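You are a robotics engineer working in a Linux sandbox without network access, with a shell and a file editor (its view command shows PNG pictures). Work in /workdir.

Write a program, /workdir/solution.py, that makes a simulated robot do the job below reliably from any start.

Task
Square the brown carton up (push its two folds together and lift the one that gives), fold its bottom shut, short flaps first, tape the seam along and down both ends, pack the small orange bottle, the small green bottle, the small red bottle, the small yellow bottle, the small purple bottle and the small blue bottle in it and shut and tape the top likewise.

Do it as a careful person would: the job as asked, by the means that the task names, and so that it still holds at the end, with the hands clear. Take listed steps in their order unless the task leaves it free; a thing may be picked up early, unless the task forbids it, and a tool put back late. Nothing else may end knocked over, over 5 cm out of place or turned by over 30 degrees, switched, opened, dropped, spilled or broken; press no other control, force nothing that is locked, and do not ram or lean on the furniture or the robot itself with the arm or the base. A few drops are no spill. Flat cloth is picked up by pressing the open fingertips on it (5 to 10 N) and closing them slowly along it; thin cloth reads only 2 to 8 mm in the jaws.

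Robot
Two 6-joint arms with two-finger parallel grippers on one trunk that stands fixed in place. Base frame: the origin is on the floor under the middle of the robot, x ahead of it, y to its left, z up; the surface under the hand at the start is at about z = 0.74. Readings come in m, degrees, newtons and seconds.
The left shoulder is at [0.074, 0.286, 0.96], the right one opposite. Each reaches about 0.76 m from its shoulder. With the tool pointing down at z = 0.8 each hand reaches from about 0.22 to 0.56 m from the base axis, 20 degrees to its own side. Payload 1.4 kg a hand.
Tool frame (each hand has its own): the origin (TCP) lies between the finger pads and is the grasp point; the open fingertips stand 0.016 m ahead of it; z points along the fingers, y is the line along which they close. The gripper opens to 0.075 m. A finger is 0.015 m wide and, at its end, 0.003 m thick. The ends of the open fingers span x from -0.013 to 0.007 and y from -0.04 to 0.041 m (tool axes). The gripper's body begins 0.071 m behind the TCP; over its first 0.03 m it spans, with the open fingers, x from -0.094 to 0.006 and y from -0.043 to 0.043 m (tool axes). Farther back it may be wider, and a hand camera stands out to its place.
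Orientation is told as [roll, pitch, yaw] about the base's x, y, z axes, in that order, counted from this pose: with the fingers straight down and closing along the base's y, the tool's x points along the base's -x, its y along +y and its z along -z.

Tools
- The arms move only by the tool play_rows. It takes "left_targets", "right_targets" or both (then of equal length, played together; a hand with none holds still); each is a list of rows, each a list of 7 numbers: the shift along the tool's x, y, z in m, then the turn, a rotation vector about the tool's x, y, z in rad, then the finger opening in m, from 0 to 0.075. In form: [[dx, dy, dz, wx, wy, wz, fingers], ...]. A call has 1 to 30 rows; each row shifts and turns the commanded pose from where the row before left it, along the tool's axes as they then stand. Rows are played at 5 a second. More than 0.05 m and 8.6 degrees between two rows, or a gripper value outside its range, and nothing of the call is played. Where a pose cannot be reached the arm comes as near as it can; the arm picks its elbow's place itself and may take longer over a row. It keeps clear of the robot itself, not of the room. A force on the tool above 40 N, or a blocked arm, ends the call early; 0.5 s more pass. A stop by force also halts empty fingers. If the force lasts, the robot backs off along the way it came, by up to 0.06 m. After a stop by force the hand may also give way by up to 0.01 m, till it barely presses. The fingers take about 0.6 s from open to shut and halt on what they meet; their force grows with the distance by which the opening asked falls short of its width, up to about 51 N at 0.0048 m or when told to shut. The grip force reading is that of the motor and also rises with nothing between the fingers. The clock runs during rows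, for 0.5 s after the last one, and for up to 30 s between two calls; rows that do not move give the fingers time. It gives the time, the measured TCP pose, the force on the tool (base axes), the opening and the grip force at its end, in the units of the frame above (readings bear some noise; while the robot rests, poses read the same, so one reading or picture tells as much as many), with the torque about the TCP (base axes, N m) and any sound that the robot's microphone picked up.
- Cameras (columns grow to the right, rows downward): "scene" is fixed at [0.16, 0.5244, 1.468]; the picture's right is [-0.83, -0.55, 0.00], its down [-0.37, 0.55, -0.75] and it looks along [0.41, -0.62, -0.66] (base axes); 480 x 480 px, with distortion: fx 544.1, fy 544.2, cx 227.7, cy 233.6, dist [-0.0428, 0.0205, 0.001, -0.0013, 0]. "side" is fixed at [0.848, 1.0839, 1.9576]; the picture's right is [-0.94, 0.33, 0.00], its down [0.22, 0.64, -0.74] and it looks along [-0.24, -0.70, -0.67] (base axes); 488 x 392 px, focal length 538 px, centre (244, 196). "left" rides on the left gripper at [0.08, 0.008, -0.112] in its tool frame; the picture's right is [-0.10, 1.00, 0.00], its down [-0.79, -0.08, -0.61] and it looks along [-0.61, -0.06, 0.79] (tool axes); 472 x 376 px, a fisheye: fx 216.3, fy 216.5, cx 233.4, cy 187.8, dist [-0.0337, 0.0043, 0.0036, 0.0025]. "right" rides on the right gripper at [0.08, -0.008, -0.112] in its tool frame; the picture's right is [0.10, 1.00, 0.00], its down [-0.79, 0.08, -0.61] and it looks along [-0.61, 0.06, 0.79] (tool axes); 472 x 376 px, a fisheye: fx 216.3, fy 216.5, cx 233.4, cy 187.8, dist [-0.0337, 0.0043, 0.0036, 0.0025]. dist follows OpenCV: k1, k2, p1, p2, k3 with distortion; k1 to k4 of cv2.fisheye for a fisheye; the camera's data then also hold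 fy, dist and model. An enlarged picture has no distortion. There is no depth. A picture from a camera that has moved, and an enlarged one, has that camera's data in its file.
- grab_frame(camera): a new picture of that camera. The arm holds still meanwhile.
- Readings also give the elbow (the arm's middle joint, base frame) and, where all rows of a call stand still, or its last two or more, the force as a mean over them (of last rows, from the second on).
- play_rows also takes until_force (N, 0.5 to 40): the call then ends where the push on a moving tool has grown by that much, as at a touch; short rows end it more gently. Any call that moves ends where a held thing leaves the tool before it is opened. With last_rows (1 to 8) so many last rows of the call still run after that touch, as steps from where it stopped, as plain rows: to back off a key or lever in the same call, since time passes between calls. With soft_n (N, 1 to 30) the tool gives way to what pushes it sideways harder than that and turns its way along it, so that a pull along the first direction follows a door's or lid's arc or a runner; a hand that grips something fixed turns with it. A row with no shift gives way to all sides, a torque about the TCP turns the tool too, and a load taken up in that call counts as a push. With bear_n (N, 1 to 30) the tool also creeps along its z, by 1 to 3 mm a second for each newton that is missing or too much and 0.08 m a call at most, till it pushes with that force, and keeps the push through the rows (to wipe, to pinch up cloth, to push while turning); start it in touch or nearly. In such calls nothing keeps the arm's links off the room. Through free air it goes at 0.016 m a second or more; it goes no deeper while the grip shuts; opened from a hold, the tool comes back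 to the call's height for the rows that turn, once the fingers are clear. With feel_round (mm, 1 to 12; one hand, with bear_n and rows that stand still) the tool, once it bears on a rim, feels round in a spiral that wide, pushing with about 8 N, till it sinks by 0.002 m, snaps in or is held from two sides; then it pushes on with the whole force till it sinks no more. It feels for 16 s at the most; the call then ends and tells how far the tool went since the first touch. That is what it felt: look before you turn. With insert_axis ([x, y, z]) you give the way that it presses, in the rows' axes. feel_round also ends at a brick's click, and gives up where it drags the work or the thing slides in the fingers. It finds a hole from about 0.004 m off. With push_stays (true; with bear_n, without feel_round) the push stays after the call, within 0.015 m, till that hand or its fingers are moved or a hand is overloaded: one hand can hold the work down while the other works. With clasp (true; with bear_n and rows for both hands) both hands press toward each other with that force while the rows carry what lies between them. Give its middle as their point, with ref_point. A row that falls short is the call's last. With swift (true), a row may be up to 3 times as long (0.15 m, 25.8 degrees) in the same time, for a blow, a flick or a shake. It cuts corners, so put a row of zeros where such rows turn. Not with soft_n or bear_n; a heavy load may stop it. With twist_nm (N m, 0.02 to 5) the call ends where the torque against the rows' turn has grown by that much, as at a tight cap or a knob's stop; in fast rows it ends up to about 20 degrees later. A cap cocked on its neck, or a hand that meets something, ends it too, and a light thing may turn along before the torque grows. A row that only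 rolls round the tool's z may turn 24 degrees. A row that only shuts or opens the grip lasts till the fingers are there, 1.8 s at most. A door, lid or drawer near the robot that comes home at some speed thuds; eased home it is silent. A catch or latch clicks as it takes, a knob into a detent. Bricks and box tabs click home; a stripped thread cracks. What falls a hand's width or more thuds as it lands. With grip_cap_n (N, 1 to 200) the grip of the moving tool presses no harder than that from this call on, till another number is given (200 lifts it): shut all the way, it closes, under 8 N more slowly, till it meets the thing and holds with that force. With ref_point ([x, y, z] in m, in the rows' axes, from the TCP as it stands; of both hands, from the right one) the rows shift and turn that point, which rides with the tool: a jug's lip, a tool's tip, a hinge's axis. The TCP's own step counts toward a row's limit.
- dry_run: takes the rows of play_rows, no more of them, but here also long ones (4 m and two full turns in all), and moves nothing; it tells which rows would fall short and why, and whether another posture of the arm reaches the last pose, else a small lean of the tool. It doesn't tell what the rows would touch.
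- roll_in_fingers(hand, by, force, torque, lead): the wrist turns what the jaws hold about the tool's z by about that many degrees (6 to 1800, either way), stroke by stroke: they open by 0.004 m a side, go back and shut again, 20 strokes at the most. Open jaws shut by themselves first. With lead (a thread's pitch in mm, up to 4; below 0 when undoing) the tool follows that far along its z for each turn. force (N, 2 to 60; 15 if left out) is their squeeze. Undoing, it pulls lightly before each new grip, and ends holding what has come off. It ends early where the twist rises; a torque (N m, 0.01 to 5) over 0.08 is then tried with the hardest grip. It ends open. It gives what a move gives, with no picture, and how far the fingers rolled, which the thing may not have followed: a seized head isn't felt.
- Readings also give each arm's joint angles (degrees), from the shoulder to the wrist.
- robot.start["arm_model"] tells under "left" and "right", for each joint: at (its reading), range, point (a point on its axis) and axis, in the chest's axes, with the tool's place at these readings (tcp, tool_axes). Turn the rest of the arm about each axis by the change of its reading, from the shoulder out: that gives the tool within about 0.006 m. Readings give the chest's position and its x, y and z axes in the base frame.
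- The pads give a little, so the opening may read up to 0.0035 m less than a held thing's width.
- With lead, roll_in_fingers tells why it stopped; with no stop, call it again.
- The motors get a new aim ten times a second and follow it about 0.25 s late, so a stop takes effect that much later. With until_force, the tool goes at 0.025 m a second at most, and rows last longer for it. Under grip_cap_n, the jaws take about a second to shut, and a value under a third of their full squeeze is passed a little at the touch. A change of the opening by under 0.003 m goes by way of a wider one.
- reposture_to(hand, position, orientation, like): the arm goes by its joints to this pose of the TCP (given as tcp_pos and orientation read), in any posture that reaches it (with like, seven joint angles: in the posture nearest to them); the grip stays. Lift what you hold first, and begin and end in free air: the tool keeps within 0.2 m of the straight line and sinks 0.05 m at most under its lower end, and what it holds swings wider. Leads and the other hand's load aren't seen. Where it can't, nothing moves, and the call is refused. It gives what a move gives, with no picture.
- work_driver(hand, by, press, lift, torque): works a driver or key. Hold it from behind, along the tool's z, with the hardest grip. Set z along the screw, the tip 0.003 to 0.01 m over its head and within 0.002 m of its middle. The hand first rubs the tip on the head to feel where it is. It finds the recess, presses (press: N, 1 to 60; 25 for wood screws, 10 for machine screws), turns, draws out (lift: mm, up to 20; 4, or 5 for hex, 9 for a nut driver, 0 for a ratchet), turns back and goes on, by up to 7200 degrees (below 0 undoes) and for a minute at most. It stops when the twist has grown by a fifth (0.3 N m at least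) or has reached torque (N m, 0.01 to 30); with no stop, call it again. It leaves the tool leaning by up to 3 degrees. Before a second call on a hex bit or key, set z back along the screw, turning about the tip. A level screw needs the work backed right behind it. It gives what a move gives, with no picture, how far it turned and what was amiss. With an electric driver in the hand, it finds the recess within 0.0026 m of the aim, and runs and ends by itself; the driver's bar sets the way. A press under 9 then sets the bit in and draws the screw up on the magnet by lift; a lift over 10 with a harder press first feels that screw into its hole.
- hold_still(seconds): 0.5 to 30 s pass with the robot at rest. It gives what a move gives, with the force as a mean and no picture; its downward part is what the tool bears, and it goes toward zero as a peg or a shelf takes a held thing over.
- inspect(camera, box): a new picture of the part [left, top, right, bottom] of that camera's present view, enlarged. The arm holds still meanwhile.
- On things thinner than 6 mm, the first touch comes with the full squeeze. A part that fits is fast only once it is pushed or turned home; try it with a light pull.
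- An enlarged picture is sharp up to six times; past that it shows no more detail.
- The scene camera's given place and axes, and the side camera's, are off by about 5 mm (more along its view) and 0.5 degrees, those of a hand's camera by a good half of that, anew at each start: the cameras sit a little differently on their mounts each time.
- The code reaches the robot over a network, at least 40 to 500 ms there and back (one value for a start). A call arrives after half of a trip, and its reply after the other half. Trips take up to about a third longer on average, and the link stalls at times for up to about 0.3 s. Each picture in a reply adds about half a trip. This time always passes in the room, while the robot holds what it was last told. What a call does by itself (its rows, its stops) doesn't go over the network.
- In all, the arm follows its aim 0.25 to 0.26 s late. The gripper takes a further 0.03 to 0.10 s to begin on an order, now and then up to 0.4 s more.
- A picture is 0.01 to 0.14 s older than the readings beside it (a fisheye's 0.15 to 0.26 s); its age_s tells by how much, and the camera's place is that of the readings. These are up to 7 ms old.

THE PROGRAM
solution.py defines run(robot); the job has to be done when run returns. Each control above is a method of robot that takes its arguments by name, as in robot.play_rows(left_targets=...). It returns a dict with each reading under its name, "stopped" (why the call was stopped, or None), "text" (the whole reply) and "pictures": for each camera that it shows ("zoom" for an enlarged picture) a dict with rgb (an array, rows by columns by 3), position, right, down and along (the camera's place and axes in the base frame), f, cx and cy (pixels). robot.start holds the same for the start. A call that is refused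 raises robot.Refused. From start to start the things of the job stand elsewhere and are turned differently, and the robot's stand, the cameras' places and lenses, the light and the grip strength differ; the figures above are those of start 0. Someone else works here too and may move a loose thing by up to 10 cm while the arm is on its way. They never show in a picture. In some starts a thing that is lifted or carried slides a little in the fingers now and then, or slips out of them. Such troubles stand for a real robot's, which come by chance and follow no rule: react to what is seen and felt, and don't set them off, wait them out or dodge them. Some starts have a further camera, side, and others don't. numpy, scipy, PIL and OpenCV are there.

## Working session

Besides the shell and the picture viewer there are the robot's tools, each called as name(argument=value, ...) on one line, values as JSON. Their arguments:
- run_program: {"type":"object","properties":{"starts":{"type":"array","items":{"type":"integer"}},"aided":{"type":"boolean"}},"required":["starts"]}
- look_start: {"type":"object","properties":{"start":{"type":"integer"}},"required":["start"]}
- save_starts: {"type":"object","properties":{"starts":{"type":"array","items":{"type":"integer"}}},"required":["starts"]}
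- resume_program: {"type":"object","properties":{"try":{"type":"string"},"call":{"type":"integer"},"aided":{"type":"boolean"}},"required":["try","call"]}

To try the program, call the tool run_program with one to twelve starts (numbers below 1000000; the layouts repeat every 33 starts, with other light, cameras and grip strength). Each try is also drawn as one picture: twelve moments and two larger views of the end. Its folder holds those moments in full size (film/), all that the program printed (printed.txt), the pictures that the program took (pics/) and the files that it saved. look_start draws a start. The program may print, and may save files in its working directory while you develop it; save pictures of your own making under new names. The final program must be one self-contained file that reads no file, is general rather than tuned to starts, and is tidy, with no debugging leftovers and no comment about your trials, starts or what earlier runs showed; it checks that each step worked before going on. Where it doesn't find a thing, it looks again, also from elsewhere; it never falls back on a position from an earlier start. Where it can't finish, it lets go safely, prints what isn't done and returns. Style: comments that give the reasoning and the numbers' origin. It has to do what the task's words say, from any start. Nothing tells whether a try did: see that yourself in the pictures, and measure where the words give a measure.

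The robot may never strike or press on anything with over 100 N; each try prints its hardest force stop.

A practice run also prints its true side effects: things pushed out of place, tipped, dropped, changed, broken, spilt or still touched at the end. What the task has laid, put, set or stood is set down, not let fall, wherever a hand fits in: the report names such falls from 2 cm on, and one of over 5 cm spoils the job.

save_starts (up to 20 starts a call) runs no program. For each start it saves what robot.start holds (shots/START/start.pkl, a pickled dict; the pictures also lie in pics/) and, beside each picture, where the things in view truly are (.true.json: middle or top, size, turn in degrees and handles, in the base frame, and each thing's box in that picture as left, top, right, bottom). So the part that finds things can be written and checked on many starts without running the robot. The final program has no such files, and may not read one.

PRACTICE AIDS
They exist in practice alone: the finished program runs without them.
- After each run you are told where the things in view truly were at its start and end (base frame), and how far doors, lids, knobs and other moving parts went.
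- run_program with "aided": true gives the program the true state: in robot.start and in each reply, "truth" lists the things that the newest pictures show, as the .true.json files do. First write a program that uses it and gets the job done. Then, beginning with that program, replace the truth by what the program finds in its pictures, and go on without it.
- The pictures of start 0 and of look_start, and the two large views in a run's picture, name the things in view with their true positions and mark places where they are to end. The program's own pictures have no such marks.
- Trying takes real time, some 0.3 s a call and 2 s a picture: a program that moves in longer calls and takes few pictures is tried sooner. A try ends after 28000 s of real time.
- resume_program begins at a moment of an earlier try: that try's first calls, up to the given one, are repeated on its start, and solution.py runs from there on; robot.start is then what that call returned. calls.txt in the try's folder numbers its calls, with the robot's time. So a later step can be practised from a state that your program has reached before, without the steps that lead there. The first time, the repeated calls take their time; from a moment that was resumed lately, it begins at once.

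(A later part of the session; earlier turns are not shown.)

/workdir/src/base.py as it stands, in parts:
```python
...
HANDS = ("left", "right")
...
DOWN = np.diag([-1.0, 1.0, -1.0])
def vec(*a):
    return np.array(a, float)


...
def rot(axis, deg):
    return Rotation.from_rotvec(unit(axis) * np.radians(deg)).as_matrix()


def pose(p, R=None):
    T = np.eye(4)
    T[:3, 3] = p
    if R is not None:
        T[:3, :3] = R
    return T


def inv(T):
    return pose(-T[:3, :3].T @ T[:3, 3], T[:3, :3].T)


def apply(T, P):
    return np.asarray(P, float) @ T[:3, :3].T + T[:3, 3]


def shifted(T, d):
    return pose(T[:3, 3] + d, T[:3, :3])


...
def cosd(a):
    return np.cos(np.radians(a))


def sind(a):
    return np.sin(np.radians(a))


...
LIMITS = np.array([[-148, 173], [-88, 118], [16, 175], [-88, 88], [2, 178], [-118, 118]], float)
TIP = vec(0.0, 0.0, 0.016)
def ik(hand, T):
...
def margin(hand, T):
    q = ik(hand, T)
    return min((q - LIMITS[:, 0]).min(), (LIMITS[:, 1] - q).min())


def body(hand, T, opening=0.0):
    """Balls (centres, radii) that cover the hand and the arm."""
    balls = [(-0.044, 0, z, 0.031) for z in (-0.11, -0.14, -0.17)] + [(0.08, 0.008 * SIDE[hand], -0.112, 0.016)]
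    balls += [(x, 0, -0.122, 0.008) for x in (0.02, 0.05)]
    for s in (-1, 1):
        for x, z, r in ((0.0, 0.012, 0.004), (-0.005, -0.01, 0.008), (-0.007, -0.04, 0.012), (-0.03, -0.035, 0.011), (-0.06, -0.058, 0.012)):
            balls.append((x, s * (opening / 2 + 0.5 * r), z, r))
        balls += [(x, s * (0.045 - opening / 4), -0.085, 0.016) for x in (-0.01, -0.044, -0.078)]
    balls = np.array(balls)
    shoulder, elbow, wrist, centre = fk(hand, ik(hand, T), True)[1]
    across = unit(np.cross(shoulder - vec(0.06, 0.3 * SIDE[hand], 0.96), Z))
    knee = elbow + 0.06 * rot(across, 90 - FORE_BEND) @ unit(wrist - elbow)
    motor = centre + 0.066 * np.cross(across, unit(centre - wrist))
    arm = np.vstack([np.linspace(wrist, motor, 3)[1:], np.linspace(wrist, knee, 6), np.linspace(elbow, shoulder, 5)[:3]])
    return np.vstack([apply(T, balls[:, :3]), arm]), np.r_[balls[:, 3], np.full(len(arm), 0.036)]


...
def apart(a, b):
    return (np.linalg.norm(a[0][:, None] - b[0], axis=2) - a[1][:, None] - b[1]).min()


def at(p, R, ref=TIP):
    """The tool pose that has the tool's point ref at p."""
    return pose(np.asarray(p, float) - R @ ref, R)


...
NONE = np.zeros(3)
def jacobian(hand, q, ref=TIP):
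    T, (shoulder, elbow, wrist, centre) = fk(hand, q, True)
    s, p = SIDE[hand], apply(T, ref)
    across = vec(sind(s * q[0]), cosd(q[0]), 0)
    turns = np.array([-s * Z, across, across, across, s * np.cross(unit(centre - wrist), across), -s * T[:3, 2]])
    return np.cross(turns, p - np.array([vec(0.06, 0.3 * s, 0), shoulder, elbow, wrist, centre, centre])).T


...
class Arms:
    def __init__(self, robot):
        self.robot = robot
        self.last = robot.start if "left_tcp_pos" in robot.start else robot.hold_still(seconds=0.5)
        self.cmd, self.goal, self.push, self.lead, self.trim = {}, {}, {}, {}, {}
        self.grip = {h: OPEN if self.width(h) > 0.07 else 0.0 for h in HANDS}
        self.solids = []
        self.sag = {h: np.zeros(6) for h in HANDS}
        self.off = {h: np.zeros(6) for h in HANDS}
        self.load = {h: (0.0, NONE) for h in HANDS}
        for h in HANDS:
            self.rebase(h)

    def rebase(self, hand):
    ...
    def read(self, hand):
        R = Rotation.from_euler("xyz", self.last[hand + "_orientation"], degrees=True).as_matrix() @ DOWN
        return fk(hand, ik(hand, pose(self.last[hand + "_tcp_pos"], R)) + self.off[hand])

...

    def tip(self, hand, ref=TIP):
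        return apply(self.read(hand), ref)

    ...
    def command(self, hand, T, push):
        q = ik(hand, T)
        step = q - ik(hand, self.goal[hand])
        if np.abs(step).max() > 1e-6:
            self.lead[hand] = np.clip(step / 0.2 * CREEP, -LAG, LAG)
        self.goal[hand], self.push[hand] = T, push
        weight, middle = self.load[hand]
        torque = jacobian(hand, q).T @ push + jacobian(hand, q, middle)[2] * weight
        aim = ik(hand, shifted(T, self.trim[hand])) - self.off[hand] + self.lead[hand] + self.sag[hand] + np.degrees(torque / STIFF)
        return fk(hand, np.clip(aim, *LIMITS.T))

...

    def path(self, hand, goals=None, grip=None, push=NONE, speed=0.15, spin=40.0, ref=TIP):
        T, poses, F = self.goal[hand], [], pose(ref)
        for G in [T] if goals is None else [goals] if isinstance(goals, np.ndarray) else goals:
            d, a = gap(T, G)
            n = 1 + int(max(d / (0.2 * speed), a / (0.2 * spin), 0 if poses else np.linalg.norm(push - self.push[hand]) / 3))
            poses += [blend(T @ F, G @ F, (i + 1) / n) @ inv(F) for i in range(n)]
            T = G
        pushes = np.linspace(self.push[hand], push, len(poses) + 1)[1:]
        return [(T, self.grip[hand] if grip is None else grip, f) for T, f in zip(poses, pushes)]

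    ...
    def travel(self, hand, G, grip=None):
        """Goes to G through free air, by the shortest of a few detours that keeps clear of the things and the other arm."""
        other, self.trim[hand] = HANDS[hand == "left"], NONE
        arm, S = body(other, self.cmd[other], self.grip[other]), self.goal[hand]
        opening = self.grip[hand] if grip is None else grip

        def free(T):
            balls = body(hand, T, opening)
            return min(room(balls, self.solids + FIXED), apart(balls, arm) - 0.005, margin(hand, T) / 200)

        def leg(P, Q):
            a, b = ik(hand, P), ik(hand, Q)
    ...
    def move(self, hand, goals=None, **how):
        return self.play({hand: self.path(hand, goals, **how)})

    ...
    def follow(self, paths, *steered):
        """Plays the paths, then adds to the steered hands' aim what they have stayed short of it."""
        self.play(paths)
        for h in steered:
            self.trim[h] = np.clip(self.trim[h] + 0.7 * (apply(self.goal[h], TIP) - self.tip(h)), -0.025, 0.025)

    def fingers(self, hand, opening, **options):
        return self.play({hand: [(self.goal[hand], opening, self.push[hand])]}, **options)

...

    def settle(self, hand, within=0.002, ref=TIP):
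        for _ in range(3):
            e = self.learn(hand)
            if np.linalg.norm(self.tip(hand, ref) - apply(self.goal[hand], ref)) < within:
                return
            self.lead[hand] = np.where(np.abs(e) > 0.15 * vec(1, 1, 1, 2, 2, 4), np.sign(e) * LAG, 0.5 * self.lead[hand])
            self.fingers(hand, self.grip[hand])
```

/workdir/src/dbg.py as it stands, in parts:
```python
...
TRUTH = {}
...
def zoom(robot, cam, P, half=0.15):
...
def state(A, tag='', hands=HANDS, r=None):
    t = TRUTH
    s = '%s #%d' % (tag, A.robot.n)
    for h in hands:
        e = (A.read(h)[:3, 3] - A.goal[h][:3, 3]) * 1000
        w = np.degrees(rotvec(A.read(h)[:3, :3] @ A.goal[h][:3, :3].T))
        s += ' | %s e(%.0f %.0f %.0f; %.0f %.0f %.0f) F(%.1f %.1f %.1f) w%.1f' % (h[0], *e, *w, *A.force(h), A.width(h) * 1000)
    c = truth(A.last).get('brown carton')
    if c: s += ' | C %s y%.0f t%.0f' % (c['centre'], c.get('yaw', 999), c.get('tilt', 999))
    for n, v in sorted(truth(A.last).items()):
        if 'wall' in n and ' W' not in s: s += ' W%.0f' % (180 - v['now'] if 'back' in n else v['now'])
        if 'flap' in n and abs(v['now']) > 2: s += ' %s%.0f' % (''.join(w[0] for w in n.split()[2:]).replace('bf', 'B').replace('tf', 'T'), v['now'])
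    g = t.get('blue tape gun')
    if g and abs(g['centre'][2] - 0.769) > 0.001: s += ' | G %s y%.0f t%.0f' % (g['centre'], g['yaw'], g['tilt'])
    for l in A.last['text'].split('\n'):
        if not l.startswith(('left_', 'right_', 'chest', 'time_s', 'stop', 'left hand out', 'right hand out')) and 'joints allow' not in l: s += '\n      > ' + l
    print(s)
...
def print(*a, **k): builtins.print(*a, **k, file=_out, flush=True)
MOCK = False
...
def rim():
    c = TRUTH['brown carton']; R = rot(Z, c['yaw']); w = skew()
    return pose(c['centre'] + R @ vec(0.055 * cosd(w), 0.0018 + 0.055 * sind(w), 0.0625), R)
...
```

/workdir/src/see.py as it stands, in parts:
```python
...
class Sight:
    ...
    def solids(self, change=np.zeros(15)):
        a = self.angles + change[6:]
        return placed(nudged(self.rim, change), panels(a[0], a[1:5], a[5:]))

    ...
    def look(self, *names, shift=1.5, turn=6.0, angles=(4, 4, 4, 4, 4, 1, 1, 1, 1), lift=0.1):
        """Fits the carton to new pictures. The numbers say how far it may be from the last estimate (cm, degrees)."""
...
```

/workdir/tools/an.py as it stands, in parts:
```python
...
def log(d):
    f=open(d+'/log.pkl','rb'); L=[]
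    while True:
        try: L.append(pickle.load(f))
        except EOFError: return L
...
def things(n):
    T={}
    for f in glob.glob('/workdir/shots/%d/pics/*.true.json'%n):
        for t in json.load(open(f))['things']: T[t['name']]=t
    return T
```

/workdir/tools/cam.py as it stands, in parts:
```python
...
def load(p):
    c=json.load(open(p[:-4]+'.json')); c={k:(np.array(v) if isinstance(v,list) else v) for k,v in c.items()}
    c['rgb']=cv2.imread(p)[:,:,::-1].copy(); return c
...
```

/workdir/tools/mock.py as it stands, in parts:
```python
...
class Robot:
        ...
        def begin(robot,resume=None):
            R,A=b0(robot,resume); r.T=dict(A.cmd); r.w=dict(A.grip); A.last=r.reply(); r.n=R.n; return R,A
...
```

View /workdir/v/a.png

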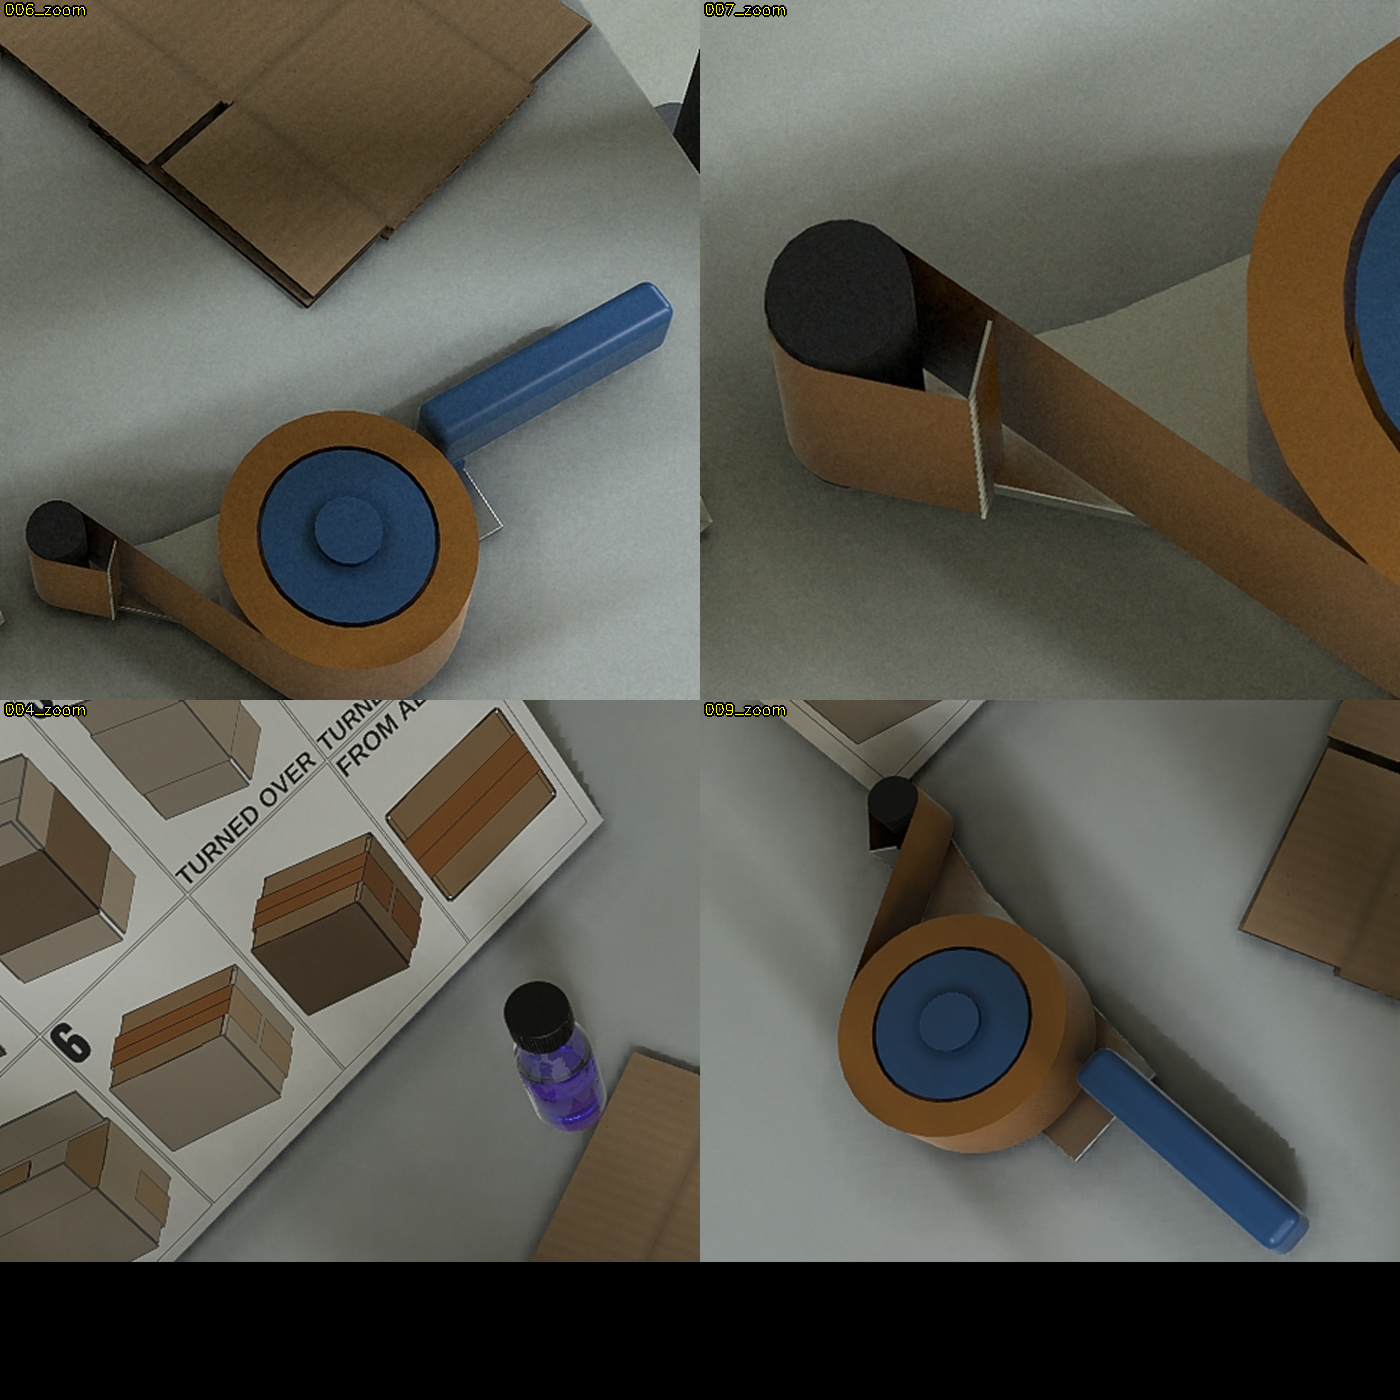

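```bash
cd /workdir/tools; cat > t.py <<'E'
from opt import *
ROLLER=vec(.142,-.051,0)
def H(t=40,x=-.042): return at(vec(x,-.018,-.018),rot(Y,-t)@DOWN)
def gun(K,s,z,lean):  # K x = travel direction
    return K@at(vec(s,0,z),rot(Y,lean)@np.column_stack([-Z,-X,Y]),ROLLER)
for zr in (.921,.87):
  for az in (0,15,30,45,60):
    for x in (.41,.46,.51):
      K=pose(vec(x,.08,zr),rot(Z,az)); o=[]
      for t in (20,40,55):
        o.append([int(margin('left',gun(K,s,z,l)@H(t))) for s,z,l in ((-.0955,-.06,0),(-.0955,0,0),(-.05,.0155,10),(.08,.0155,55),(.0955,-.06,55),(.0955,-.06,20))])
      print(zr,az,x,*o)
K=pose(vec(.407,.08,.921),rot(Z,15))
for s,z,l in ((-.0955,-.06,0),(-.0955,0,0),(-.05,.0155,10),(.08,.0155,55),(.0955,-.06,55),(.0955,-.06,20)): print(ik('left',gun(K,s,z,l)@H()).round())
E
python3 t.py; python3 - <<'E'
import sys; sys.path.insert(0,'/workdir/tools')
from an import *
print(things(26)['blue tape gun'])
E
```

```text
0.921 0 0.41 [-6, -6, 0, -317, -315, 0] [1, 1, 3, -509, -500, -100] [0, 0, -11, -647, -632, -191]
0.921 0 0.46 [0, 0, 3, -462, -464, -90] [6, 6, -3, -666, -660, -221] [4, 4, -24, -811, -800, -315]
0.921 0 0.51 [2, 2, 6, -619, -624, -217] [9, 9, -16, -833, -831, -353] [7, 3, -77, -986, -979, -450]
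0.921 15 0.41 [-40, -40, -38, -94, -82, -23] [-29, -29, -19, -340, -323, -2] [-27, -27, -15, -487, -465, -71]
0.921 15 0.46 [-37, -37, -35, -216, -208, -23] [-24, -24, -16, -483, -469, -65] [-21, -21, -12, -640, -622, -183]
0.921 15 0.51 [-34, -34, -33, -349, -345, -22] [-20, -20, -13, -637, -627, -182] [-17, -17, -16, -804, -790, -307]
0.921 30 0.41 [-55, -55, -56, -58, -61, -47] [-51, -51, -43, -147, -122, -22] [-49, -49, -37, -305, -276, -14]
0.921 30 0.46 [-52, -52, -54, -56, -59, -47] [-45, -45, -39, -269, -246, -22] [-43, -43, -33, -442, -415, -47]
0.921 30 0.51 [-50, -50, -52, -55, -57, -46] [-41, -41, -37, -402, -382, -21] [-39, -39, -30, -590, -566, -156]
0.921 45 0.41 [-58, -58, -56, -34, -36, -61] [-56, -56, -61, -32, -30, -40] [-55, -55, -57, -113, -75, -30]
0.921 45 0.46 [-61, -61, -58, -32, -34, -61] [-61, -61, -57, -35, -33, -40] [-61, -61, -53, -227, -192, -30]
0.921 45 0.51 [-59, -59, -60, -32, -33, -61] [-58, -58, -55, -138, -110, -40] [-57, -57, -49, -353, -319, -30]
0.921 60 0.41 [-50, -50, -47, -22, -23, -52] [-42, -42, -47, -60, -56, -57] [-39, -39, -49, -29, -26, -47]
0.921 60 0.46 [-53, -53, -50, -21, -22, -52] [-47, -47, -51, -60, -60, -56] [-45, -45, -53, -32, -29, -47]
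0.921 60 0.51 [-56, -56, -51, -21, -21, -53] [-52, -52, -54, -57, -59, -56] [-50, -50, -56, -106, -63, -47]
0.87 0 0.41 [-6, -6, 0, -283, -298, 10] [1, 1, 8, -468, -476, -52] [0, 0, 1, -601, -603, -134]
0.87 0 0.46 [0, 0, 3, -429, -448, -55] [6, 6, 9, -625, -636, -173] [4, 4, -4, -765, -771, -258]
0.87 0 0.51 [2, 2, 6, -585, -608, -182] [9, 9, 1, -792, -808, -305] [7, 7, -22, -940, -950, -393]
0.87 15 0.41 [-40, -40, -38, -55, -61, -23] [-29, -29, -19, -297, -297, -2] [-27, -27, -15, -439, -435, -17]
0.87 15 0.46 [-37, -37, -35, -177, -186, -23] [-24, -24, -16, -440, -444, -17] [-21, -21, -12, -592, -592, -126]
0.87 15 0.51 [-34, -34, -33, -311, -323, -22] [-20, -20, -13, -594, -601, -133] [-17, -17, -9, -756, -759, -249]
0.87 30 0.41 [-55, -55, -56, -58, -61, -47] [-51, -51, -43, -102, -93, -22] [-49, -49, -37, -256, -244, -14]
0.87 30 0.46 [-52, -52, -54, -56, -59, -47] [-45, -45, -39, -223, -218, -22] [-43, -43, -33, -393, -384, -13]
0.87 30 0.51 [-50, -50, -52, -55, -57, -46] [-41, -41, -37, -356, -354, -21] [-39, -39, -30, -540, -534, -99]
0.87 45 0.41 [-58, -58, -56, -34, -36, -61] [-56, -56, -61, -32, -30, -40] [-55, -55, -57, -62, -42, -30]
0.87 45 0.46 [-61, -61, -58, -32, -34, -61] [-61, -61, -57, -35, -33, -40] [-61, -61, -53, -176, -158, -30]
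0.87 45 0.51 [-59, -59, -60, -32, -33, -61] [-58, -58, -55, -91, -80, -40] [-57, -57, -49, -301, -285, -30]
0.87 60 0.41 [-50, -50, -47, -22, -23, -52] [-42, -42, -47, -60, -56, -57] [-39, -39, -49, -29, -26, -47]
0.87 60 0.46 [-53, -53, -50, -21, -22, -52] [-47, -47, -51, -60, -60, -56] [-45, -45, -53, -32, -29, -47]
0.87 60 0.51 [-56, -56, -51, -21, -21, -53] [-52, -52, -54, -57, -59, -56] [-50, -50, -56, -54, -32, -47]
[ 30. -24. 131.  32.  58. 148.]
[ 30. -23. 117.  45.  58. 148.]
[ 17.  -3.  96.  61.  45. 138.]
[   0.   71. -317.  135.   29.  108.]
[  -0.   77. -299.  129.   29.  108.]
[  4.  45.  47.  84.  37. 121.]Traceback (most recent call last):
  File "<stdin>", line 3, in <module>
KeyError: 'blue tape gun'
```

```bash
cd /workdir/tools; cat > t.py <<'E'
from opt import *
import itertools
ROLLER=vec(.142,-.051,0)
def H(t=40,flip=0,x=-.042): return at(vec(x,-.018,-.018),rot(Y,-t)@rot(Z,180*flip)@DOWN)
def gun(s,z,lean): return at(vec(s,0,z),rot(Y,lean)@np.column_stack([-Z,-X,Y]),ROLLER)
def mg(h,T):
    q=ik(h,T); m=np.minimum(q-LIMITS[:,0],LIMITS[:,1]-q); m[2]=min(m[2],(q[2]-30)); return m.min()
e=.0955
S={'full':[[(-e,-.055,0),(-e,0,0),(-.08,.0155,0),(.08,.0155,48),(e,0,48),(e,-.06,48)]],
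   'A':[[(-e,-.055,l),(-e,0,l),(-.08,.0155,l),(.04,.0155,l)] for l in (0,-20,-40)],
   'B':[[(-.04,.0155,l),(.08,.0155,l),(e,0,l),(e,-.06,l)] for l in (50,70,88)]}
for name,SS in S.items():
 for h in HANDS:
  for flip in (0,1):
    o=[]
    for az in range(-60,241,30):
      best=(-999,)
      Ks=[[pose(vec(x,y,z),rot(Z,az)) for z in (.87,.921)] for x in (.4,.46,.52) for y in (0,.1,.2)]
      for t in (-20,0,20,40,60)[:3 if flip else 5]:
        for i,s in enumerate(SS):
          G=[gun(*k)@H(t,flip) for k in s]
          for K in Ks:
            m=999
            for T in (k@g for k in K for g in G):
                m=min(m,mg(h,T))
                if m<best[0]: break
            if m>best[0]: best=(m,t,s[0][2],*K[0][:2,3])
      if best[0]>-5: o.append('az%d:%d(t%d l%d %.2f %.1f)'%(az,*best))
    print(name,h,flip,*o)
E
time python3 t.py
```

```text
full left 0
full left 1 az0:1(t0 l0 0.40 0.1) az30:29(t0 l0 0.46 0.0) az60:42(t20 l0 0.46 0.0) az90:44(t20 l0 0.52 0.2) az120:5(t0 l0 0.52 0.1)
full right 0
full right 1 az90:15(t0 l0 0.40 0.0) az120:34(t0 l0 0.52 0.0) az150:42(t20 l0 0.40 0.1) az180:8(t0 l0 0.40 0.1)
A left 0 az-30:34(t60 l-40 0.52 0.0) az0:19(t40 l-40 0.52 0.2) az120:5(t20 l0 0.40 0.1)
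A left 1 az0:33(t20 l-20 0.52 0.0) az30:51(t20 l-20 0.52 0.0) az60:59(t20 l0 0.52 0.1) az90:55(t20 l0 0.52 0.2) az120:26(t20 l0 0.46 0.2)
A right 0 az30:28(t60 l-40 0.52 0.0) az60:36(t60 l-40 0.40 0.2) az90:-4(t40 l-40 0.40 0.2)
A right 1 az60:26(t20 l-20 0.52 0.0) az90:47(t20 l-40 0.52 0.2) az120:58(t20 l0 0.46 0.0) az150:48(t20 l0 0.40 0.0) az180:24(t0 l0 0.40 0.1)
B left 0 az-30:0(t-20 l88 0.40 0.1) az0:14(t-20 l88 0.46 0.1) az30:20(t-20 l88 0.52 0.0) az60:14(t20 l88 0.52 0.0) az90:5(t40 l88 0.52 0.2) az120:15(t20 l50 0.46 0.0) az150:37(t60 l50 0.52 0.0) az180:6(t60 l50 0.52 0.2)
B left 1 az0:7(t-20 l70 0.40 0.1) az30:31(t0 l50 0.40 0.0) az60:41(t20 l50 0.52 0.0) az90:42(t20 l50 0.52 0.2) az120:16(t20 l50 0.52 0.0) az150:9(t20 l50 0.52 0.2)
B right 0 az60:-3(t-20 l70 0.40 0.0) az90:18(t-20 l88 0.52 0.0) az120:26(t-20 l88 0.52 0.1) az150:25(t-20 l88 0.52 0.2) az180:12(t-20 l88 0.52 0.2) az210:32(t60 l50 0.52 0.0) az240:35(t60 l50 0.40 0.2)
B right 1 az90:18(t-20 l50 0.52 0.0) az120:35(t0 l50 0.40 0.1) az150:54(t20 l50 0.52 0.1) az180:47(t20 l50 0.52 0.2) az210:28(t20 l50 0.40 0.2)
real	0m2.153s
user	0m2.251s
sys	0m0.049s
```

View /workdir/v/lay.png

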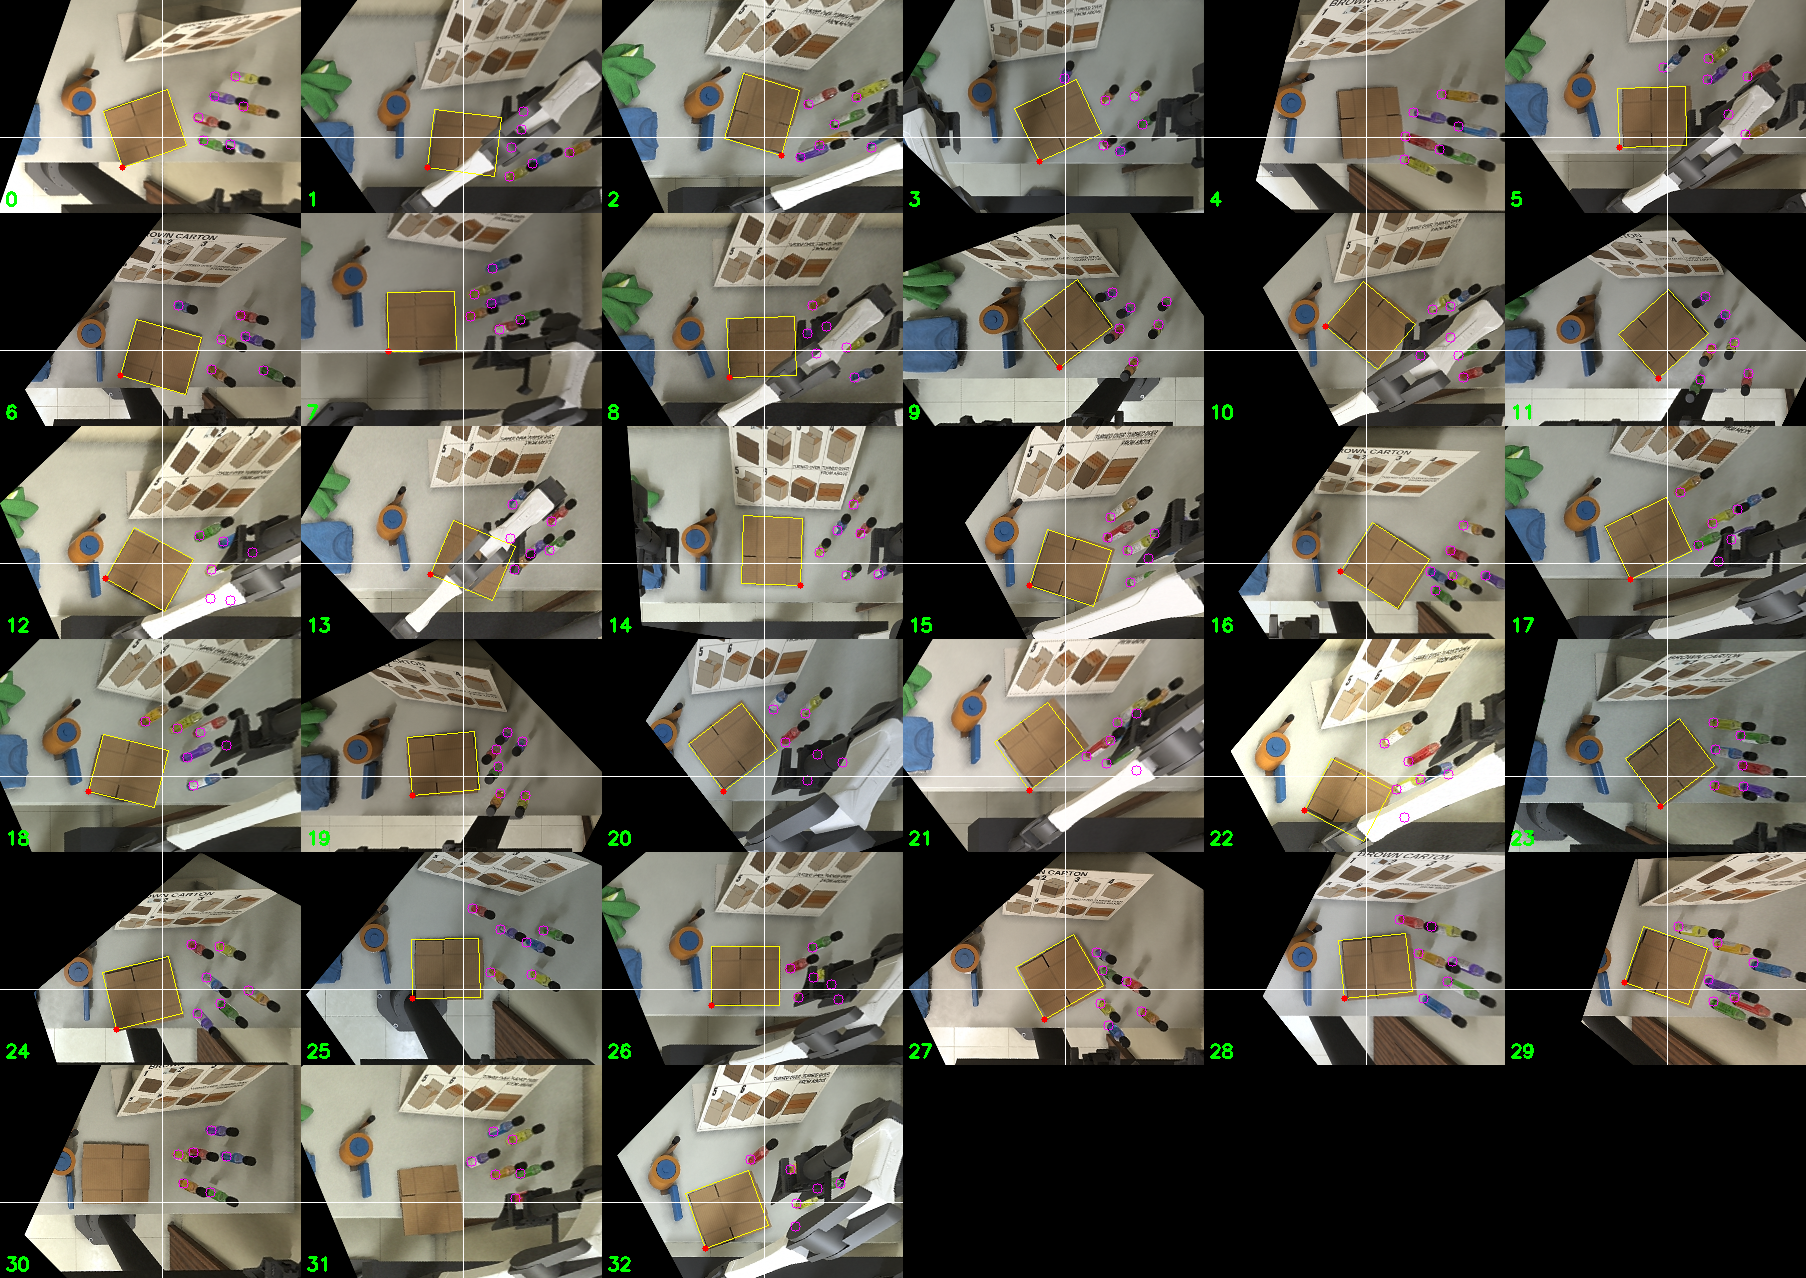

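```bash
cd /workdir/tools; cat lay.py; cat an.py; python3 - <<'E'
from an import *
for l in log('/workdir/runs/032_start26')[-1:]: print(l['truth'].keys()); print(l['truth'].get('blue tape gun'))
import collections
c=collections.Counter()
for n in range(33):
    for k,v in things(n).items():
        if 'carton' not in k and 'bottle' not in k: c[k]+=1
print(c)
E
```

```text
from an import *
res=0.004; xs=np.arange(0.95,0.1,-res); ys=np.arange(0.65,-0.55,-res)
Yg,Xg=np.meshgrid(ys,xs); P=np.stack([Xg,Yg,Xg*0+.74],-1)
px=lambda p:(int((0.65-p[1])/res),int((0.95-p[0])/res))
ims=[]
for n in range(33):
    f='/workdir/shots/%d/pics/000_side.png'%n
    if not os.path.exists(f): f=f.replace('side','scene')
    c=load(f); q=project(c,P).astype(np.float32); im=cv2.remap(c['rgb'][:,:,::-1].copy(),q[...,0],q[...,1],cv2.INTER_LINEAR)
    T=things(n)
    if 'brown carton' in T:
        C=pose(T['brown carton']['centre'],rot(Z,T['brown carton']['yaw']))
        cv2.polylines(im,[np.array([px(apply(C,vec(a,b,0))) for a,b in [(-.08,-.118),(.19,-.118),(.19,.118),(-.08,.118)]])],True,(0,255,255),1)
        cv2.circle(im,px(apply(C,vec(-.08,-.118,0))),3,(0,0,255),-1)
    for k,t in T.items():
        if 'bottle' in k: cv2.circle(im,px(t['centre']),5,(255,0,255),1)
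    cv2.line(im,px((0.1,0)),px((.95,0)),(255,255,255),1); cv2.line(im,px((0.4,-1)),px((.4,1)),(255,255,255),1)
    cv2.putText(im,str(n),(5,205),0,0.6,(0,255,0),2); ims.append(im)
while len(ims)%6: ims.append(ims[0]*0)
cv2.imwrite('/workdir/v/lay.png',np.vstack([np.hstack(ims[i:i+6]) for i in range(0,len(ims),6)]))
import sys,pickle,glob,json,os
sys.path.insert(0,'/workdir/src'); sys.path.insert(0,'/workdir/tools')
from base import *
from cam import load
np.set_printoptions(precision=3,suppress=True,linewidth=200)
def log(d):
    f=open(d+'/log.pkl','rb'); L=[]
    while True:
        try: L.append(pickle.load(f))
        except EOFError: return L
def rd(r,h): return pose(r[h+'_tcp_pos'],Rotation.from_euler('xyz',r[h+'_orientation'],degrees=True).as_matrix()@DOWN)
def jq(r,h): return np.delete(r[h+'_joint angles'],2)
def scatter(sets,out,cols=3,w=480,h=300):
    ims=[]
    for title,series in sets:
        im=np.full((h,w,3),255,np.uint8); xs=np.concatenate([s[0] for s in series]); ys=np.concatenate([s[1] for s in series])
        x0,x1,y0,y1=xs.min(),xs.max(),ys.min(),ys.max()
        f=lambda x,y:(int(10+(x-x0)/(x1-x0+1e-12)*(w-20)),int(h-10-(y-y0)/(y1-y0+1e-12)*(h-35)))
        cv2.line(im,f(x0,0),f(x1,0),(200,200,200)); cv2.line(im,f(0,y0),f(0,y1),(200,200,200))
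        for s,c in zip(series,[(0,0,255),(255,0,0),(0,150,0),(0,0,0),(0,150,255),(200,0,200)]*9):
            for x,y in zip(*s): cv2.circle(im,f(x,y),2,c,-1)
        cv2.putText(im,'%s x[%.3g,%.3g] y[%.3g,%.3g]'%(title,x0,x1,y0,y1),(5,15),0,0.5,(0,0,0),1); cv2.rectangle(im,(0,0),(w-1,h-1),0); ims.append(im)
    while len(ims)%cols: ims.append(ims[0]*0)
    cv2.imwrite(out,np.vstack([np.hstack(ims[i:i+cols]) for i in range(0,len(ims),cols)]))
def things(n):
    T={}
    for f in glob.glob('/workdir/shots/%d/pics/*.true.json'%n):
        for t in json.load(open(f))['things']: T[t['name']]=t
    return T
dict_keys(['brown carton right top flap', 'brown carton front top flap', 'brown carton back top flap', 'brown carton', 'small orange bottle', 'brown carton inside', 'small green bottle', 'small red bottle', 'small yellow bottle', 'small purple bottle', 'small blue bottle', 'brown carton back bottom flap', 'brown carton front bottom flap', 'brown carton left bottom flap', 'brown carton right bottom flap', 'brown carton back wall', 'brown carton left wall', 'brown carton right wall', 'brown carton left top flap'])
None
Counter({'blue tape gun': 5, 'folded blue t-shirt': 4, 'folded white t-shirt': 4})
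```

```bash
cd /workdir; python3 - <<'E'
s=open('src/base.py').read()
s=s.replace('''        self.load = {h: (0.0, NONE) for h in HANDS}
''','''        self.load = {h: (0.0, NONE) for h in HANDS}
        self.point = {h: TIP for h in HANDS}
        self.held = {h: np.zeros((0, 4)) for h in HANDS}
''')
s=s.replace('''    def tip(self, hand, ref=TIP):
        return apply(self.read(hand), ref)''','''    def tip(self, hand):
        return apply(self.read(hand), self.point[hand])

    def miss(self, hand):
        return apply(self.goal[hand], self.point[hand]) - self.tip(hand)''')
s=s.replace("torque = jacobian(hand, q).T @ push","torque = jacobian(hand, q, self.point[hand]).T @ push")
s=s.replace("speed=0.15, spin=40.0, ref=TIP):\n        T, poses, F = self.goal[hand], [], pose(ref)","speed=0.15, spin=40.0):\n        T, poses, F = self.goal[hand], [], pose(self.point[hand])")
s=s.replace("0.7 * (apply(self.goal[h], TIP) - self.tip(h))","0.7 * self.miss(h)")
s=s.replace("def settle(self, hand, within=0.002, ref=TIP):","def settle(self, hand, within=0.002):")
s=s.replace("np.linalg.norm(self.tip(hand, ref) - apply(self.goal[hand], ref)) < within","np.linalg.norm(self.miss(hand)) < within")
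s=s.replace("def body(hand, T, opening=0.0):","def body(hand, T, opening=0.0, held=()):")
s=s.replace("    balls = np.array(balls)\n","    balls = np.array([*balls, *held])\n")
s=s.replace("body(other, self.cmd[other], self.grip[other])","body(other, self.cmd[other], self.grip[other], self.held[other])")
s=s.replace("balls = body(hand, T, opening)","balls = body(hand, T, opening, self.held[hand])")
open('src/base.py','w').write(s)
s=open('src/dbg.py').read()
s=s.replace("e = (A.read(h)[:3, 3] - A.goal[h][:3, 3]) * 1000","e = -A.miss(h) * 1000")
open('src/dbg.py','w').write(s)
E
cd tools; cat > t.py <<'E'
from opt import *
ROLLER=vec(.142,-.051,0)
GB=np.array([(.037+.027*cosd(a),.009+.027*sind(a),0,.031) for a in range(0,360,60)]+[(.1,-.025,0,.028),(.138,-.045,.014,.016),(.138,-.045,-.014,.016)]+[(x,-.018,0,.017) for x in (-.05,-.08,-.11,-.14)])
def H(t=15,flip=1,x=-.045): return at(vec(x,-.018,-.018),rot(Y,-t)@rot(Z,180*flip)@DOWN)
def gun(s,z,lean): return at(vec(s,0,z),rot(Y,lean)@np.column_stack([-Z,-X,Y]),ROLLER)
e=.0955
for x,y,az in ((.407,.08,15),(.44,.06,30),(.44,.06,45)):
  K=pose(vec(x,y,.921),rot(Z,az)); print(x,y,az)
  for t in (0,15): print([ik('left',K@gun(*k)@H(t)).round().astype(int).tolist() for k in [(-e,-.06,-10),(-.06,.0155,0),(.08,.0155,50),(e,-.06,50)]])
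  for g,l in ((55,30),(55,15),(70,30),(40,30)):
    R=K@at(vec(.02,0,.0035),rot(Z,g)@rot(Y,-l)@DOWN); b=body('right',R,.06); G=K@gun(-.06,.0155,-10)
    print('  ',g,l,ik('right',R).round(),round(apart(b,(apply(G,GB[:,:3]),GB[:,3]))*1000),round(apart(b,body('left',G@H(),.02))*1000))
for x,y in ((.55,.33),(.5,.26),(.5,.43),(.62,.4)):
    o=[]
    for psi in (40,50,60,70):
        G=at(vec(x-.02,y-.02,.769),rot(Z,psi),vec(.037,.009,0)); o.append((psi,ik('left',G@H()).round()[2:].tolist()))
    print(x,y,o)
E
python3 t.py
```

```text
0.407 0.08 15
[[36, -35, 161, -35, 51, -10], [22, -25, 136, -21, 37, 0], [0, 45, 66, -22, 15, 50], [0, 54, 68, -32, 15, 50]]
[[42, -36, 145, -2, 60, -19], [25, -21, 117, 17, 42, -17], [1, 65, -135, 78, 10, -15], [0, 72, -106, 73, 10, -17]]
   55 30 [ 44.  42.  58.  52.  77. -23.] 31 57
   55 15 [ 46.  65. -39.  87.  84. -23.] 35 92
   70 30 [ 43.  47.  50.  60.  70. -38.] 30 65
   40 30 [45. 40. 62. 48. 85. -8.] 32 48
0.44 0.06 30
[[50, -16, 151, -45, 80, -10], [34, -18, 132, -24, 64, 0], [-2, 38, 79, -27, 28, 50], [-3, 47, 82, -38, 27, 50]]
[[53, -18, 137, -14, 85, -12], [35, -14, 114, 7, 66, -7], [-2, 54, 35, 32, 19, 21], [-3, 57, 47, 19, 18, 20]]
   55 30 [ 39.  53.  38.  67.  69. -42.] 10 35
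   55 15 [ 43.  66. -74.  89.  80. -41.] 35 92
   70 30 [ 38.  66.  -2.  85.  64. -58.] 20 54
   40 30 [ 40.  47.  50.  56.  76. -26.] 6 29
0.44 0.06 45
[[59, -5, 142, -48, 104, -10], [44, -15, 130, -25, 89, 0], [-6, 23, 102, -35, 39, 50], [-7, 33, 106, -49, 38, 50]]
[[60, -7, 128, -16, 107, -6], [44, -11, 112, 4, 89, 0], [-7, 30, 80, 1, 28, 33], [-8, 36, 87, -11, 27, 32]]
   55 30 [ 39.  66.  -2.  85.  64. -58.] -16 15
   55 15 [ 43.  66. -86.  92.  77. -56.] 35 87
   70 30 [ 38.  66. -55.  92.  61. -75.] 30 81
   40 30 [ 40.  53.  38.  67.  69. -41.] -29 4
0.55 0.33 [(40, [109.0, 24.0, 103.0, -122.0]), (50, [99.0, 32.0, 104.0, -111.0]), (60, [88.0, 40.0, 105.0, -100.0]), (70, [74.0, 49.0, 105.0, -90.0])]
0.5 0.26 [(40, [113.0, 26.0, 104.0, -109.0]), (50, [102.0, 33.0, 105.0, -98.0]), (60, [91.0, 41.0, 105.0, -88.0]), (70, [79.0, 50.0, 105.0, -79.0])]
0.5 0.43 [(40, [130.0, 11.0, 100.0, -137.0]), (50, [122.0, 18.0, 102.0, -124.0]), (60, [113.0, 25.0, 104.0, -112.0]), (70, [103.0, 32.0, 105.0, -101.0])]
0.62 0.4 [(40, [93.0, 29.0, 101.0, -134.0]), (50, [82.0, 37.0, 103.0, -122.0]), (60, [68.0, 47.0, 104.0, -111.0]), (70, [49.0, 59.0, 105.0, -100.0])]
```

```bash
cd /workdir; cat > src/gun.py <<'E'


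# The tape gun as it lies on its side, seen from its middle: x runs from the handle to the roller, z up.
ROLL, ROLLER, ROLLER_RADIUS = vec(0.037, 0.009, 0), vec(0.142, -0.051, 0), 0.012
GUN_BALLS = np.array([(*(ROLL + 0.027 * vec(cosd(a), sind(a), 0)), 0.031) for a in range(0, 360, 60)] + [(0.1, -0.025, 0, 0.028)] +
                     [(0.138, -0.045, z, 0.016) for z in (-0.014, 0.014)] + [(x, -0.018, 0, 0.017) for x in (-0.05, -0.08, -0.11, -0.14)])
CARRY_GRIP = at(vec(-0.045, -0.018, -0.018), rot(Y, -35) @ DOWN)
WORK_GRIP = at(vec(-0.047, -0.018, -0.018), rot(Z, 180) @ DOWN)


def upright(s, z, lean, y=0.0):
    return at(vec(s, y, z), rot(Y, lean) @ np.column_stack([-Z, -X, Y]), ROLLER)


def take_gun(A, G, H):
    A.travel('left', G @ H @ pose(-0.07 * Z), 0.055); A.move('left', G @ H @ pose(-0.045 * Z), speed=0.06); A.settle('left')
    A.move('left', G @ H, speed=0.06); A.settle('left'); A.fingers('left', 0); state(A, 'gripped', ['left'])
    A.load['left'], A.held['left'] = (4.3, apply(inv(H), vec(0.02, 0, 0))), np.c_[apply(inv(H), GUN_BALLS[:, :3]), GUN_BALLS[:, 3]]
    A.move('left', shifted(G @ H, 0.03 * Z), speed=0.06); state(A, 'lifted', ['left'])


def put_gun(A, G, H):
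    A.move('left', shifted(G @ H, 0.03 * Z), speed=0.1); A.settle('left')
    A.move('left', G @ H, push=-4 * Z, speed=0.03)
    A.load['left'], A.held['left'], A.push['left'] = (0.0, NONE), (), NONE
    A.fingers('left', 0); A.fingers('left', 0.055); state(A, 'put', ['left'])
    A.move('left', G @ H @ pose(-0.08 * Z), speed=0.08)


def true_gun(robot):
    robot.grab_frame(camera='left')
    g = TRUTH.get('blue tape gun', dict(centre=[0.555, 0.315, 0.769], yaw=8)); print(g)
    return pose(vec(*g['centre']), rot(Z, g['yaw']))
E
cat > src/e14.py <<'E'

def run(robot):
    robot, A = begin(robot, (32, 130)); S = robot.S
    try:
        A.travel('left', at(vec(0.49, 0.3, 0.9), rot(Y, -20) @ DOWN)); G = true_gun(robot)
        take_gun(A, G, CARRY_GRIP)
        G2 = at(apply(G, ROLL) + vec(-0.02, 0.0, 0), rot(Z, 55), ROLL)
        put_gun(A, G2, CARRY_GRIP)
        A.move('left', shifted(A.goal['left'], 0.06 * Z))
        A.travel('left', shifted(G2 @ WORK_GRIP, 0.13 * Z)); G3 = true_gun(robot); print(G2[:3, 3])
        take_gun(A, G2 if MOCK else G3, WORK_GRIP); A.move('left', shifted(A.goal['left'], 0.12 * Z))
        A.point['left'] = apply(inv(WORK_GRIP), ROLLER)
        Q = lambda: S.rim @ pose(NONE, rot(Z, 180))
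        U = lambda s, z, lean, y=0.0: Q() @ upright(s, z, lean, y) @ WORK_GRIP
        A.travel('left', U(-0.05, 0.0, 0, 0.16)); state(A, 'upright'); S.look('scene')
        R = lambda z, g=55: Q() @ at(vec(0.02, 0, z), rot(Z, g) @ rot(Y, -38) @ DOWN)
        A.travel('right', R(0.065), 0.07); S.look('right', shift=0.5, turn=2); A.move('right', R(0.055)); A.settle('right'); state(A, 'above', ['right'])
        for aa in ((48, 55, 62), (69, 76, 83), (90, 90, 90)):
            A.follow({'right': [(R(0.038 * cosd(a) + 0.005), (0.107 - 0.076 * sind(a)) / sind(55), -17 * Z * min(1, (a - 42) / 40)) for a in aa]}, 'right'); state(A, 'press', ['right'])
        zoom(robot, 'side', S.rim[:3, 3], 0.2); S.angles[3:5] = 90; A.solids = S.solids()
        A.travel('left', U(-0.125, -0.05, -10)); A.settle('left'); state(A, 'before'); S.look('scene', shift=0.5, turn=2)
        zoom(robot, 'scene', apply(Q(), -0.06 * X), 0.15); zoom(robot, 'side', apply(Q(), -0.06 * X), 0.2); robot.grab_frame(camera='left'); robot.grab_frame(camera='right'); A.fingers('left', 0); state(A, 'end')
    except Trouble: zoom(robot, 'side', vec(0.42, 0.09, 0.9), 0.3)
E
tools/mk base.py see.py dbg.py gun.py e14.py; cd tools; python3 mock.py 26
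```

```text
{'centre': [0.555, 0.315, 0.769], 'yaw': 8}
{'centre': [0.555, 0.315, 0.769], 'yaw': 8}
[0.5565 0.2936 0.769 ]
   limit left [ -22.    2.  117.  150.    8. -179.]
   limit left [ -19.    1.  118.  143.   10. -173.]
mock 26 ok 67 s 165 calls
```

```bash
cd /workdir; sed -i "s/A.travel('left', U(-0.05, 0.0, 0, 0.16)); state(A, 'upright'); S.look('scene')/S.look('scene')/" src/e14.py; tools/mk base.py see.py dbg.py gun.py e14.py; cd tools; python3 mock.py 26
```

```text
{'centre': [0.555, 0.315, 0.769], 'yaw': 8}
{'centre': [0.555, 0.315, 0.769], 'yaw': 8}
[0.5565 0.2936 0.769 ]
   tight travel left 9 [-1, 22]
mock 26 ok 63 s 164 calls
```

resume_program(try="032_start26", call=130, aided=true)

```text
start 26: the program ran to its end; ended at 289 s after 43 calls; force stops 0; side effects: order carton front bottom is still touched; tape gun is still touched; picture: runs/033_start26/film.png
truly, at the start (base frame, m): brown carton middle [0.453, 0.131, 0.742], turned -90.0 degrees; small orange bottle middle [0.37, -0.137, 0.793], turned -54.0 degrees; brown carton inside top [0.397, 0.131, 0.798], turned -90.0 degrees; small green bottle middle [0.567, -0.192, 0.793], turned -57.0 degrees; small red bottle middle [0.482, -0.103, 0.793], turned -4.0 degrees; small yellow bottle middle [0.449, -0.196, 0.793], turned 25.0 degrees; small purple bottle middle [0.359, -0.297, 0.793], turned -174.0 degrees; small blue bottle middle [0.421, -0.268, 0.793], turned 178.0 degrees; brown carton back bottom flap middle [0.363, 0.021, 0.749], turned to 0.0 degrees (shut 90.0, open 0.0); brown carton front bottom flap middle [0.363, 0.131, 0.742], turned to 0.0 degrees (shut 90.0, open 0.0); brown carton left bottom flap middle [0.366, 0.156, 0.748],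 turned to 0.0 degrees (shut 90.0, open 0.0); brown carton back wall middle [0.454, 0.021, 0.749], turned to 178.0 degrees (shut 90.0, open 0.0); brown carton left wall middle [0.453, 0.156, 0.748], turned to 2.0 degrees (shut 90.0, open 0.0); brown carton back top flap middle [0.545, 0.022, 0.749], turned to 0.0 degrees (shut 90.0, open 0.0); brown carton left top flap middle [0.54, 0.157, 0.748], turned to 0.0 degrees (shut 90.0, open 0.0); brown carton front top flap middle [0.544, 0.131, 0.742], turned to 0.0 degrees (shut 90.0, open 0.0)
truly, at the end (base frame, m): brown carton middle [0.404, 0.087, 0.858], turned -156.0 degrees; small orange bottle middle [0.37, -0.137, 0.793], turned -54.0 degrees; small green bottle middle [0.567, -0.192, 0.793], turned -57.0 degrees; small red bottle middle [0.483, -0.102, 0.793], turned -4.0 degrees; small yellow bottle middle [0.449, -0.196, 0.793], turned 25.0 degrees; small purple bottle middle [0.359, -0.297, 0.793], turned -174.0 degrees; small blue bottle middle [0.421, -0.268, 0.793], turned 178.0 degrees; brown carton front bottom flap middle [0.414, 0.065, 0.935], turned to 59.9 degrees (shut 90.0, open 0.0); brown carton back bottom flap middle [0.436, 0.001, 0.939], turned to 51.4 degrees (shut 90.0, open 0.0); brown carton left bottom flap middle [0.473, 0.058, 0.918], turned to 88.5 degrees (shut 90.0, open 0.0); blue tape gun middle [0.45, 0.171, 1.036], turned 77.0 degrees; brown carton right bottom flap middle [0.376, 0.011, 0.918], turned to 88.3 degrees (shut 90.0, open 0.0); brown carton left wall middle [0.499, 0.068, 0.858], turned to 86.5 degrees (shut 90.0, open 0.0); brown carton back wall middle [0.445, -0.019, 0.858], turned to 93.5 degrees (shut 90.0, open 0.0); brown carton right wall middle [0.35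, 0.001, 0.858], turned to 86.5 degrees (shut 90.0, open 0.0); brown carton front top flap middle [0.404, 0.087, 0.768], turned to 0.4 degrees (shut 90.0, open 0.0)
truly, parts that move: brown carton back bottom flap turns from 90 (shut) to 0 (open) degrees: 0 at the start, -19.1 to 90.4 on the way, 51.4 at the end; brown carton front bottom flap turns from 90 (shut) to 0 (open) degrees: 0 at the start, 0 to 73 on the way, 59.9 at the end; brown carton left bottom flap turns from 90 (shut) to 0 (open) degrees: 0 at the start, 0 to 100.1 on the way, 88.5 at the end; brown carton back wall turns from 90 (shut) to 0 (open) degrees: 178 at the start, 89.3 to 178 on the way, 93.5 at the end; brown carton left wall turns from 90 (shut) to 0 (open) degrees: 2 at the start, 2 to 90.7 on the way, 86.5 at the end; brown carton back top flap turns from 90 (shut) to 0 (open) degrees: 0 at the start, -1.5 to 13.2 on the way, 1.6 at the end; brown carton left top flap turns from 90 (shut) to 0 (open) degrees: 0 at the start, 0 to 1.3 on the way, 1.2 at the end; brown carton front top flap turns from 90 (shut) to 0 (open) degrees: 0 at the start, -2.8 to 3.5 on the way, 0.4 at the end
```

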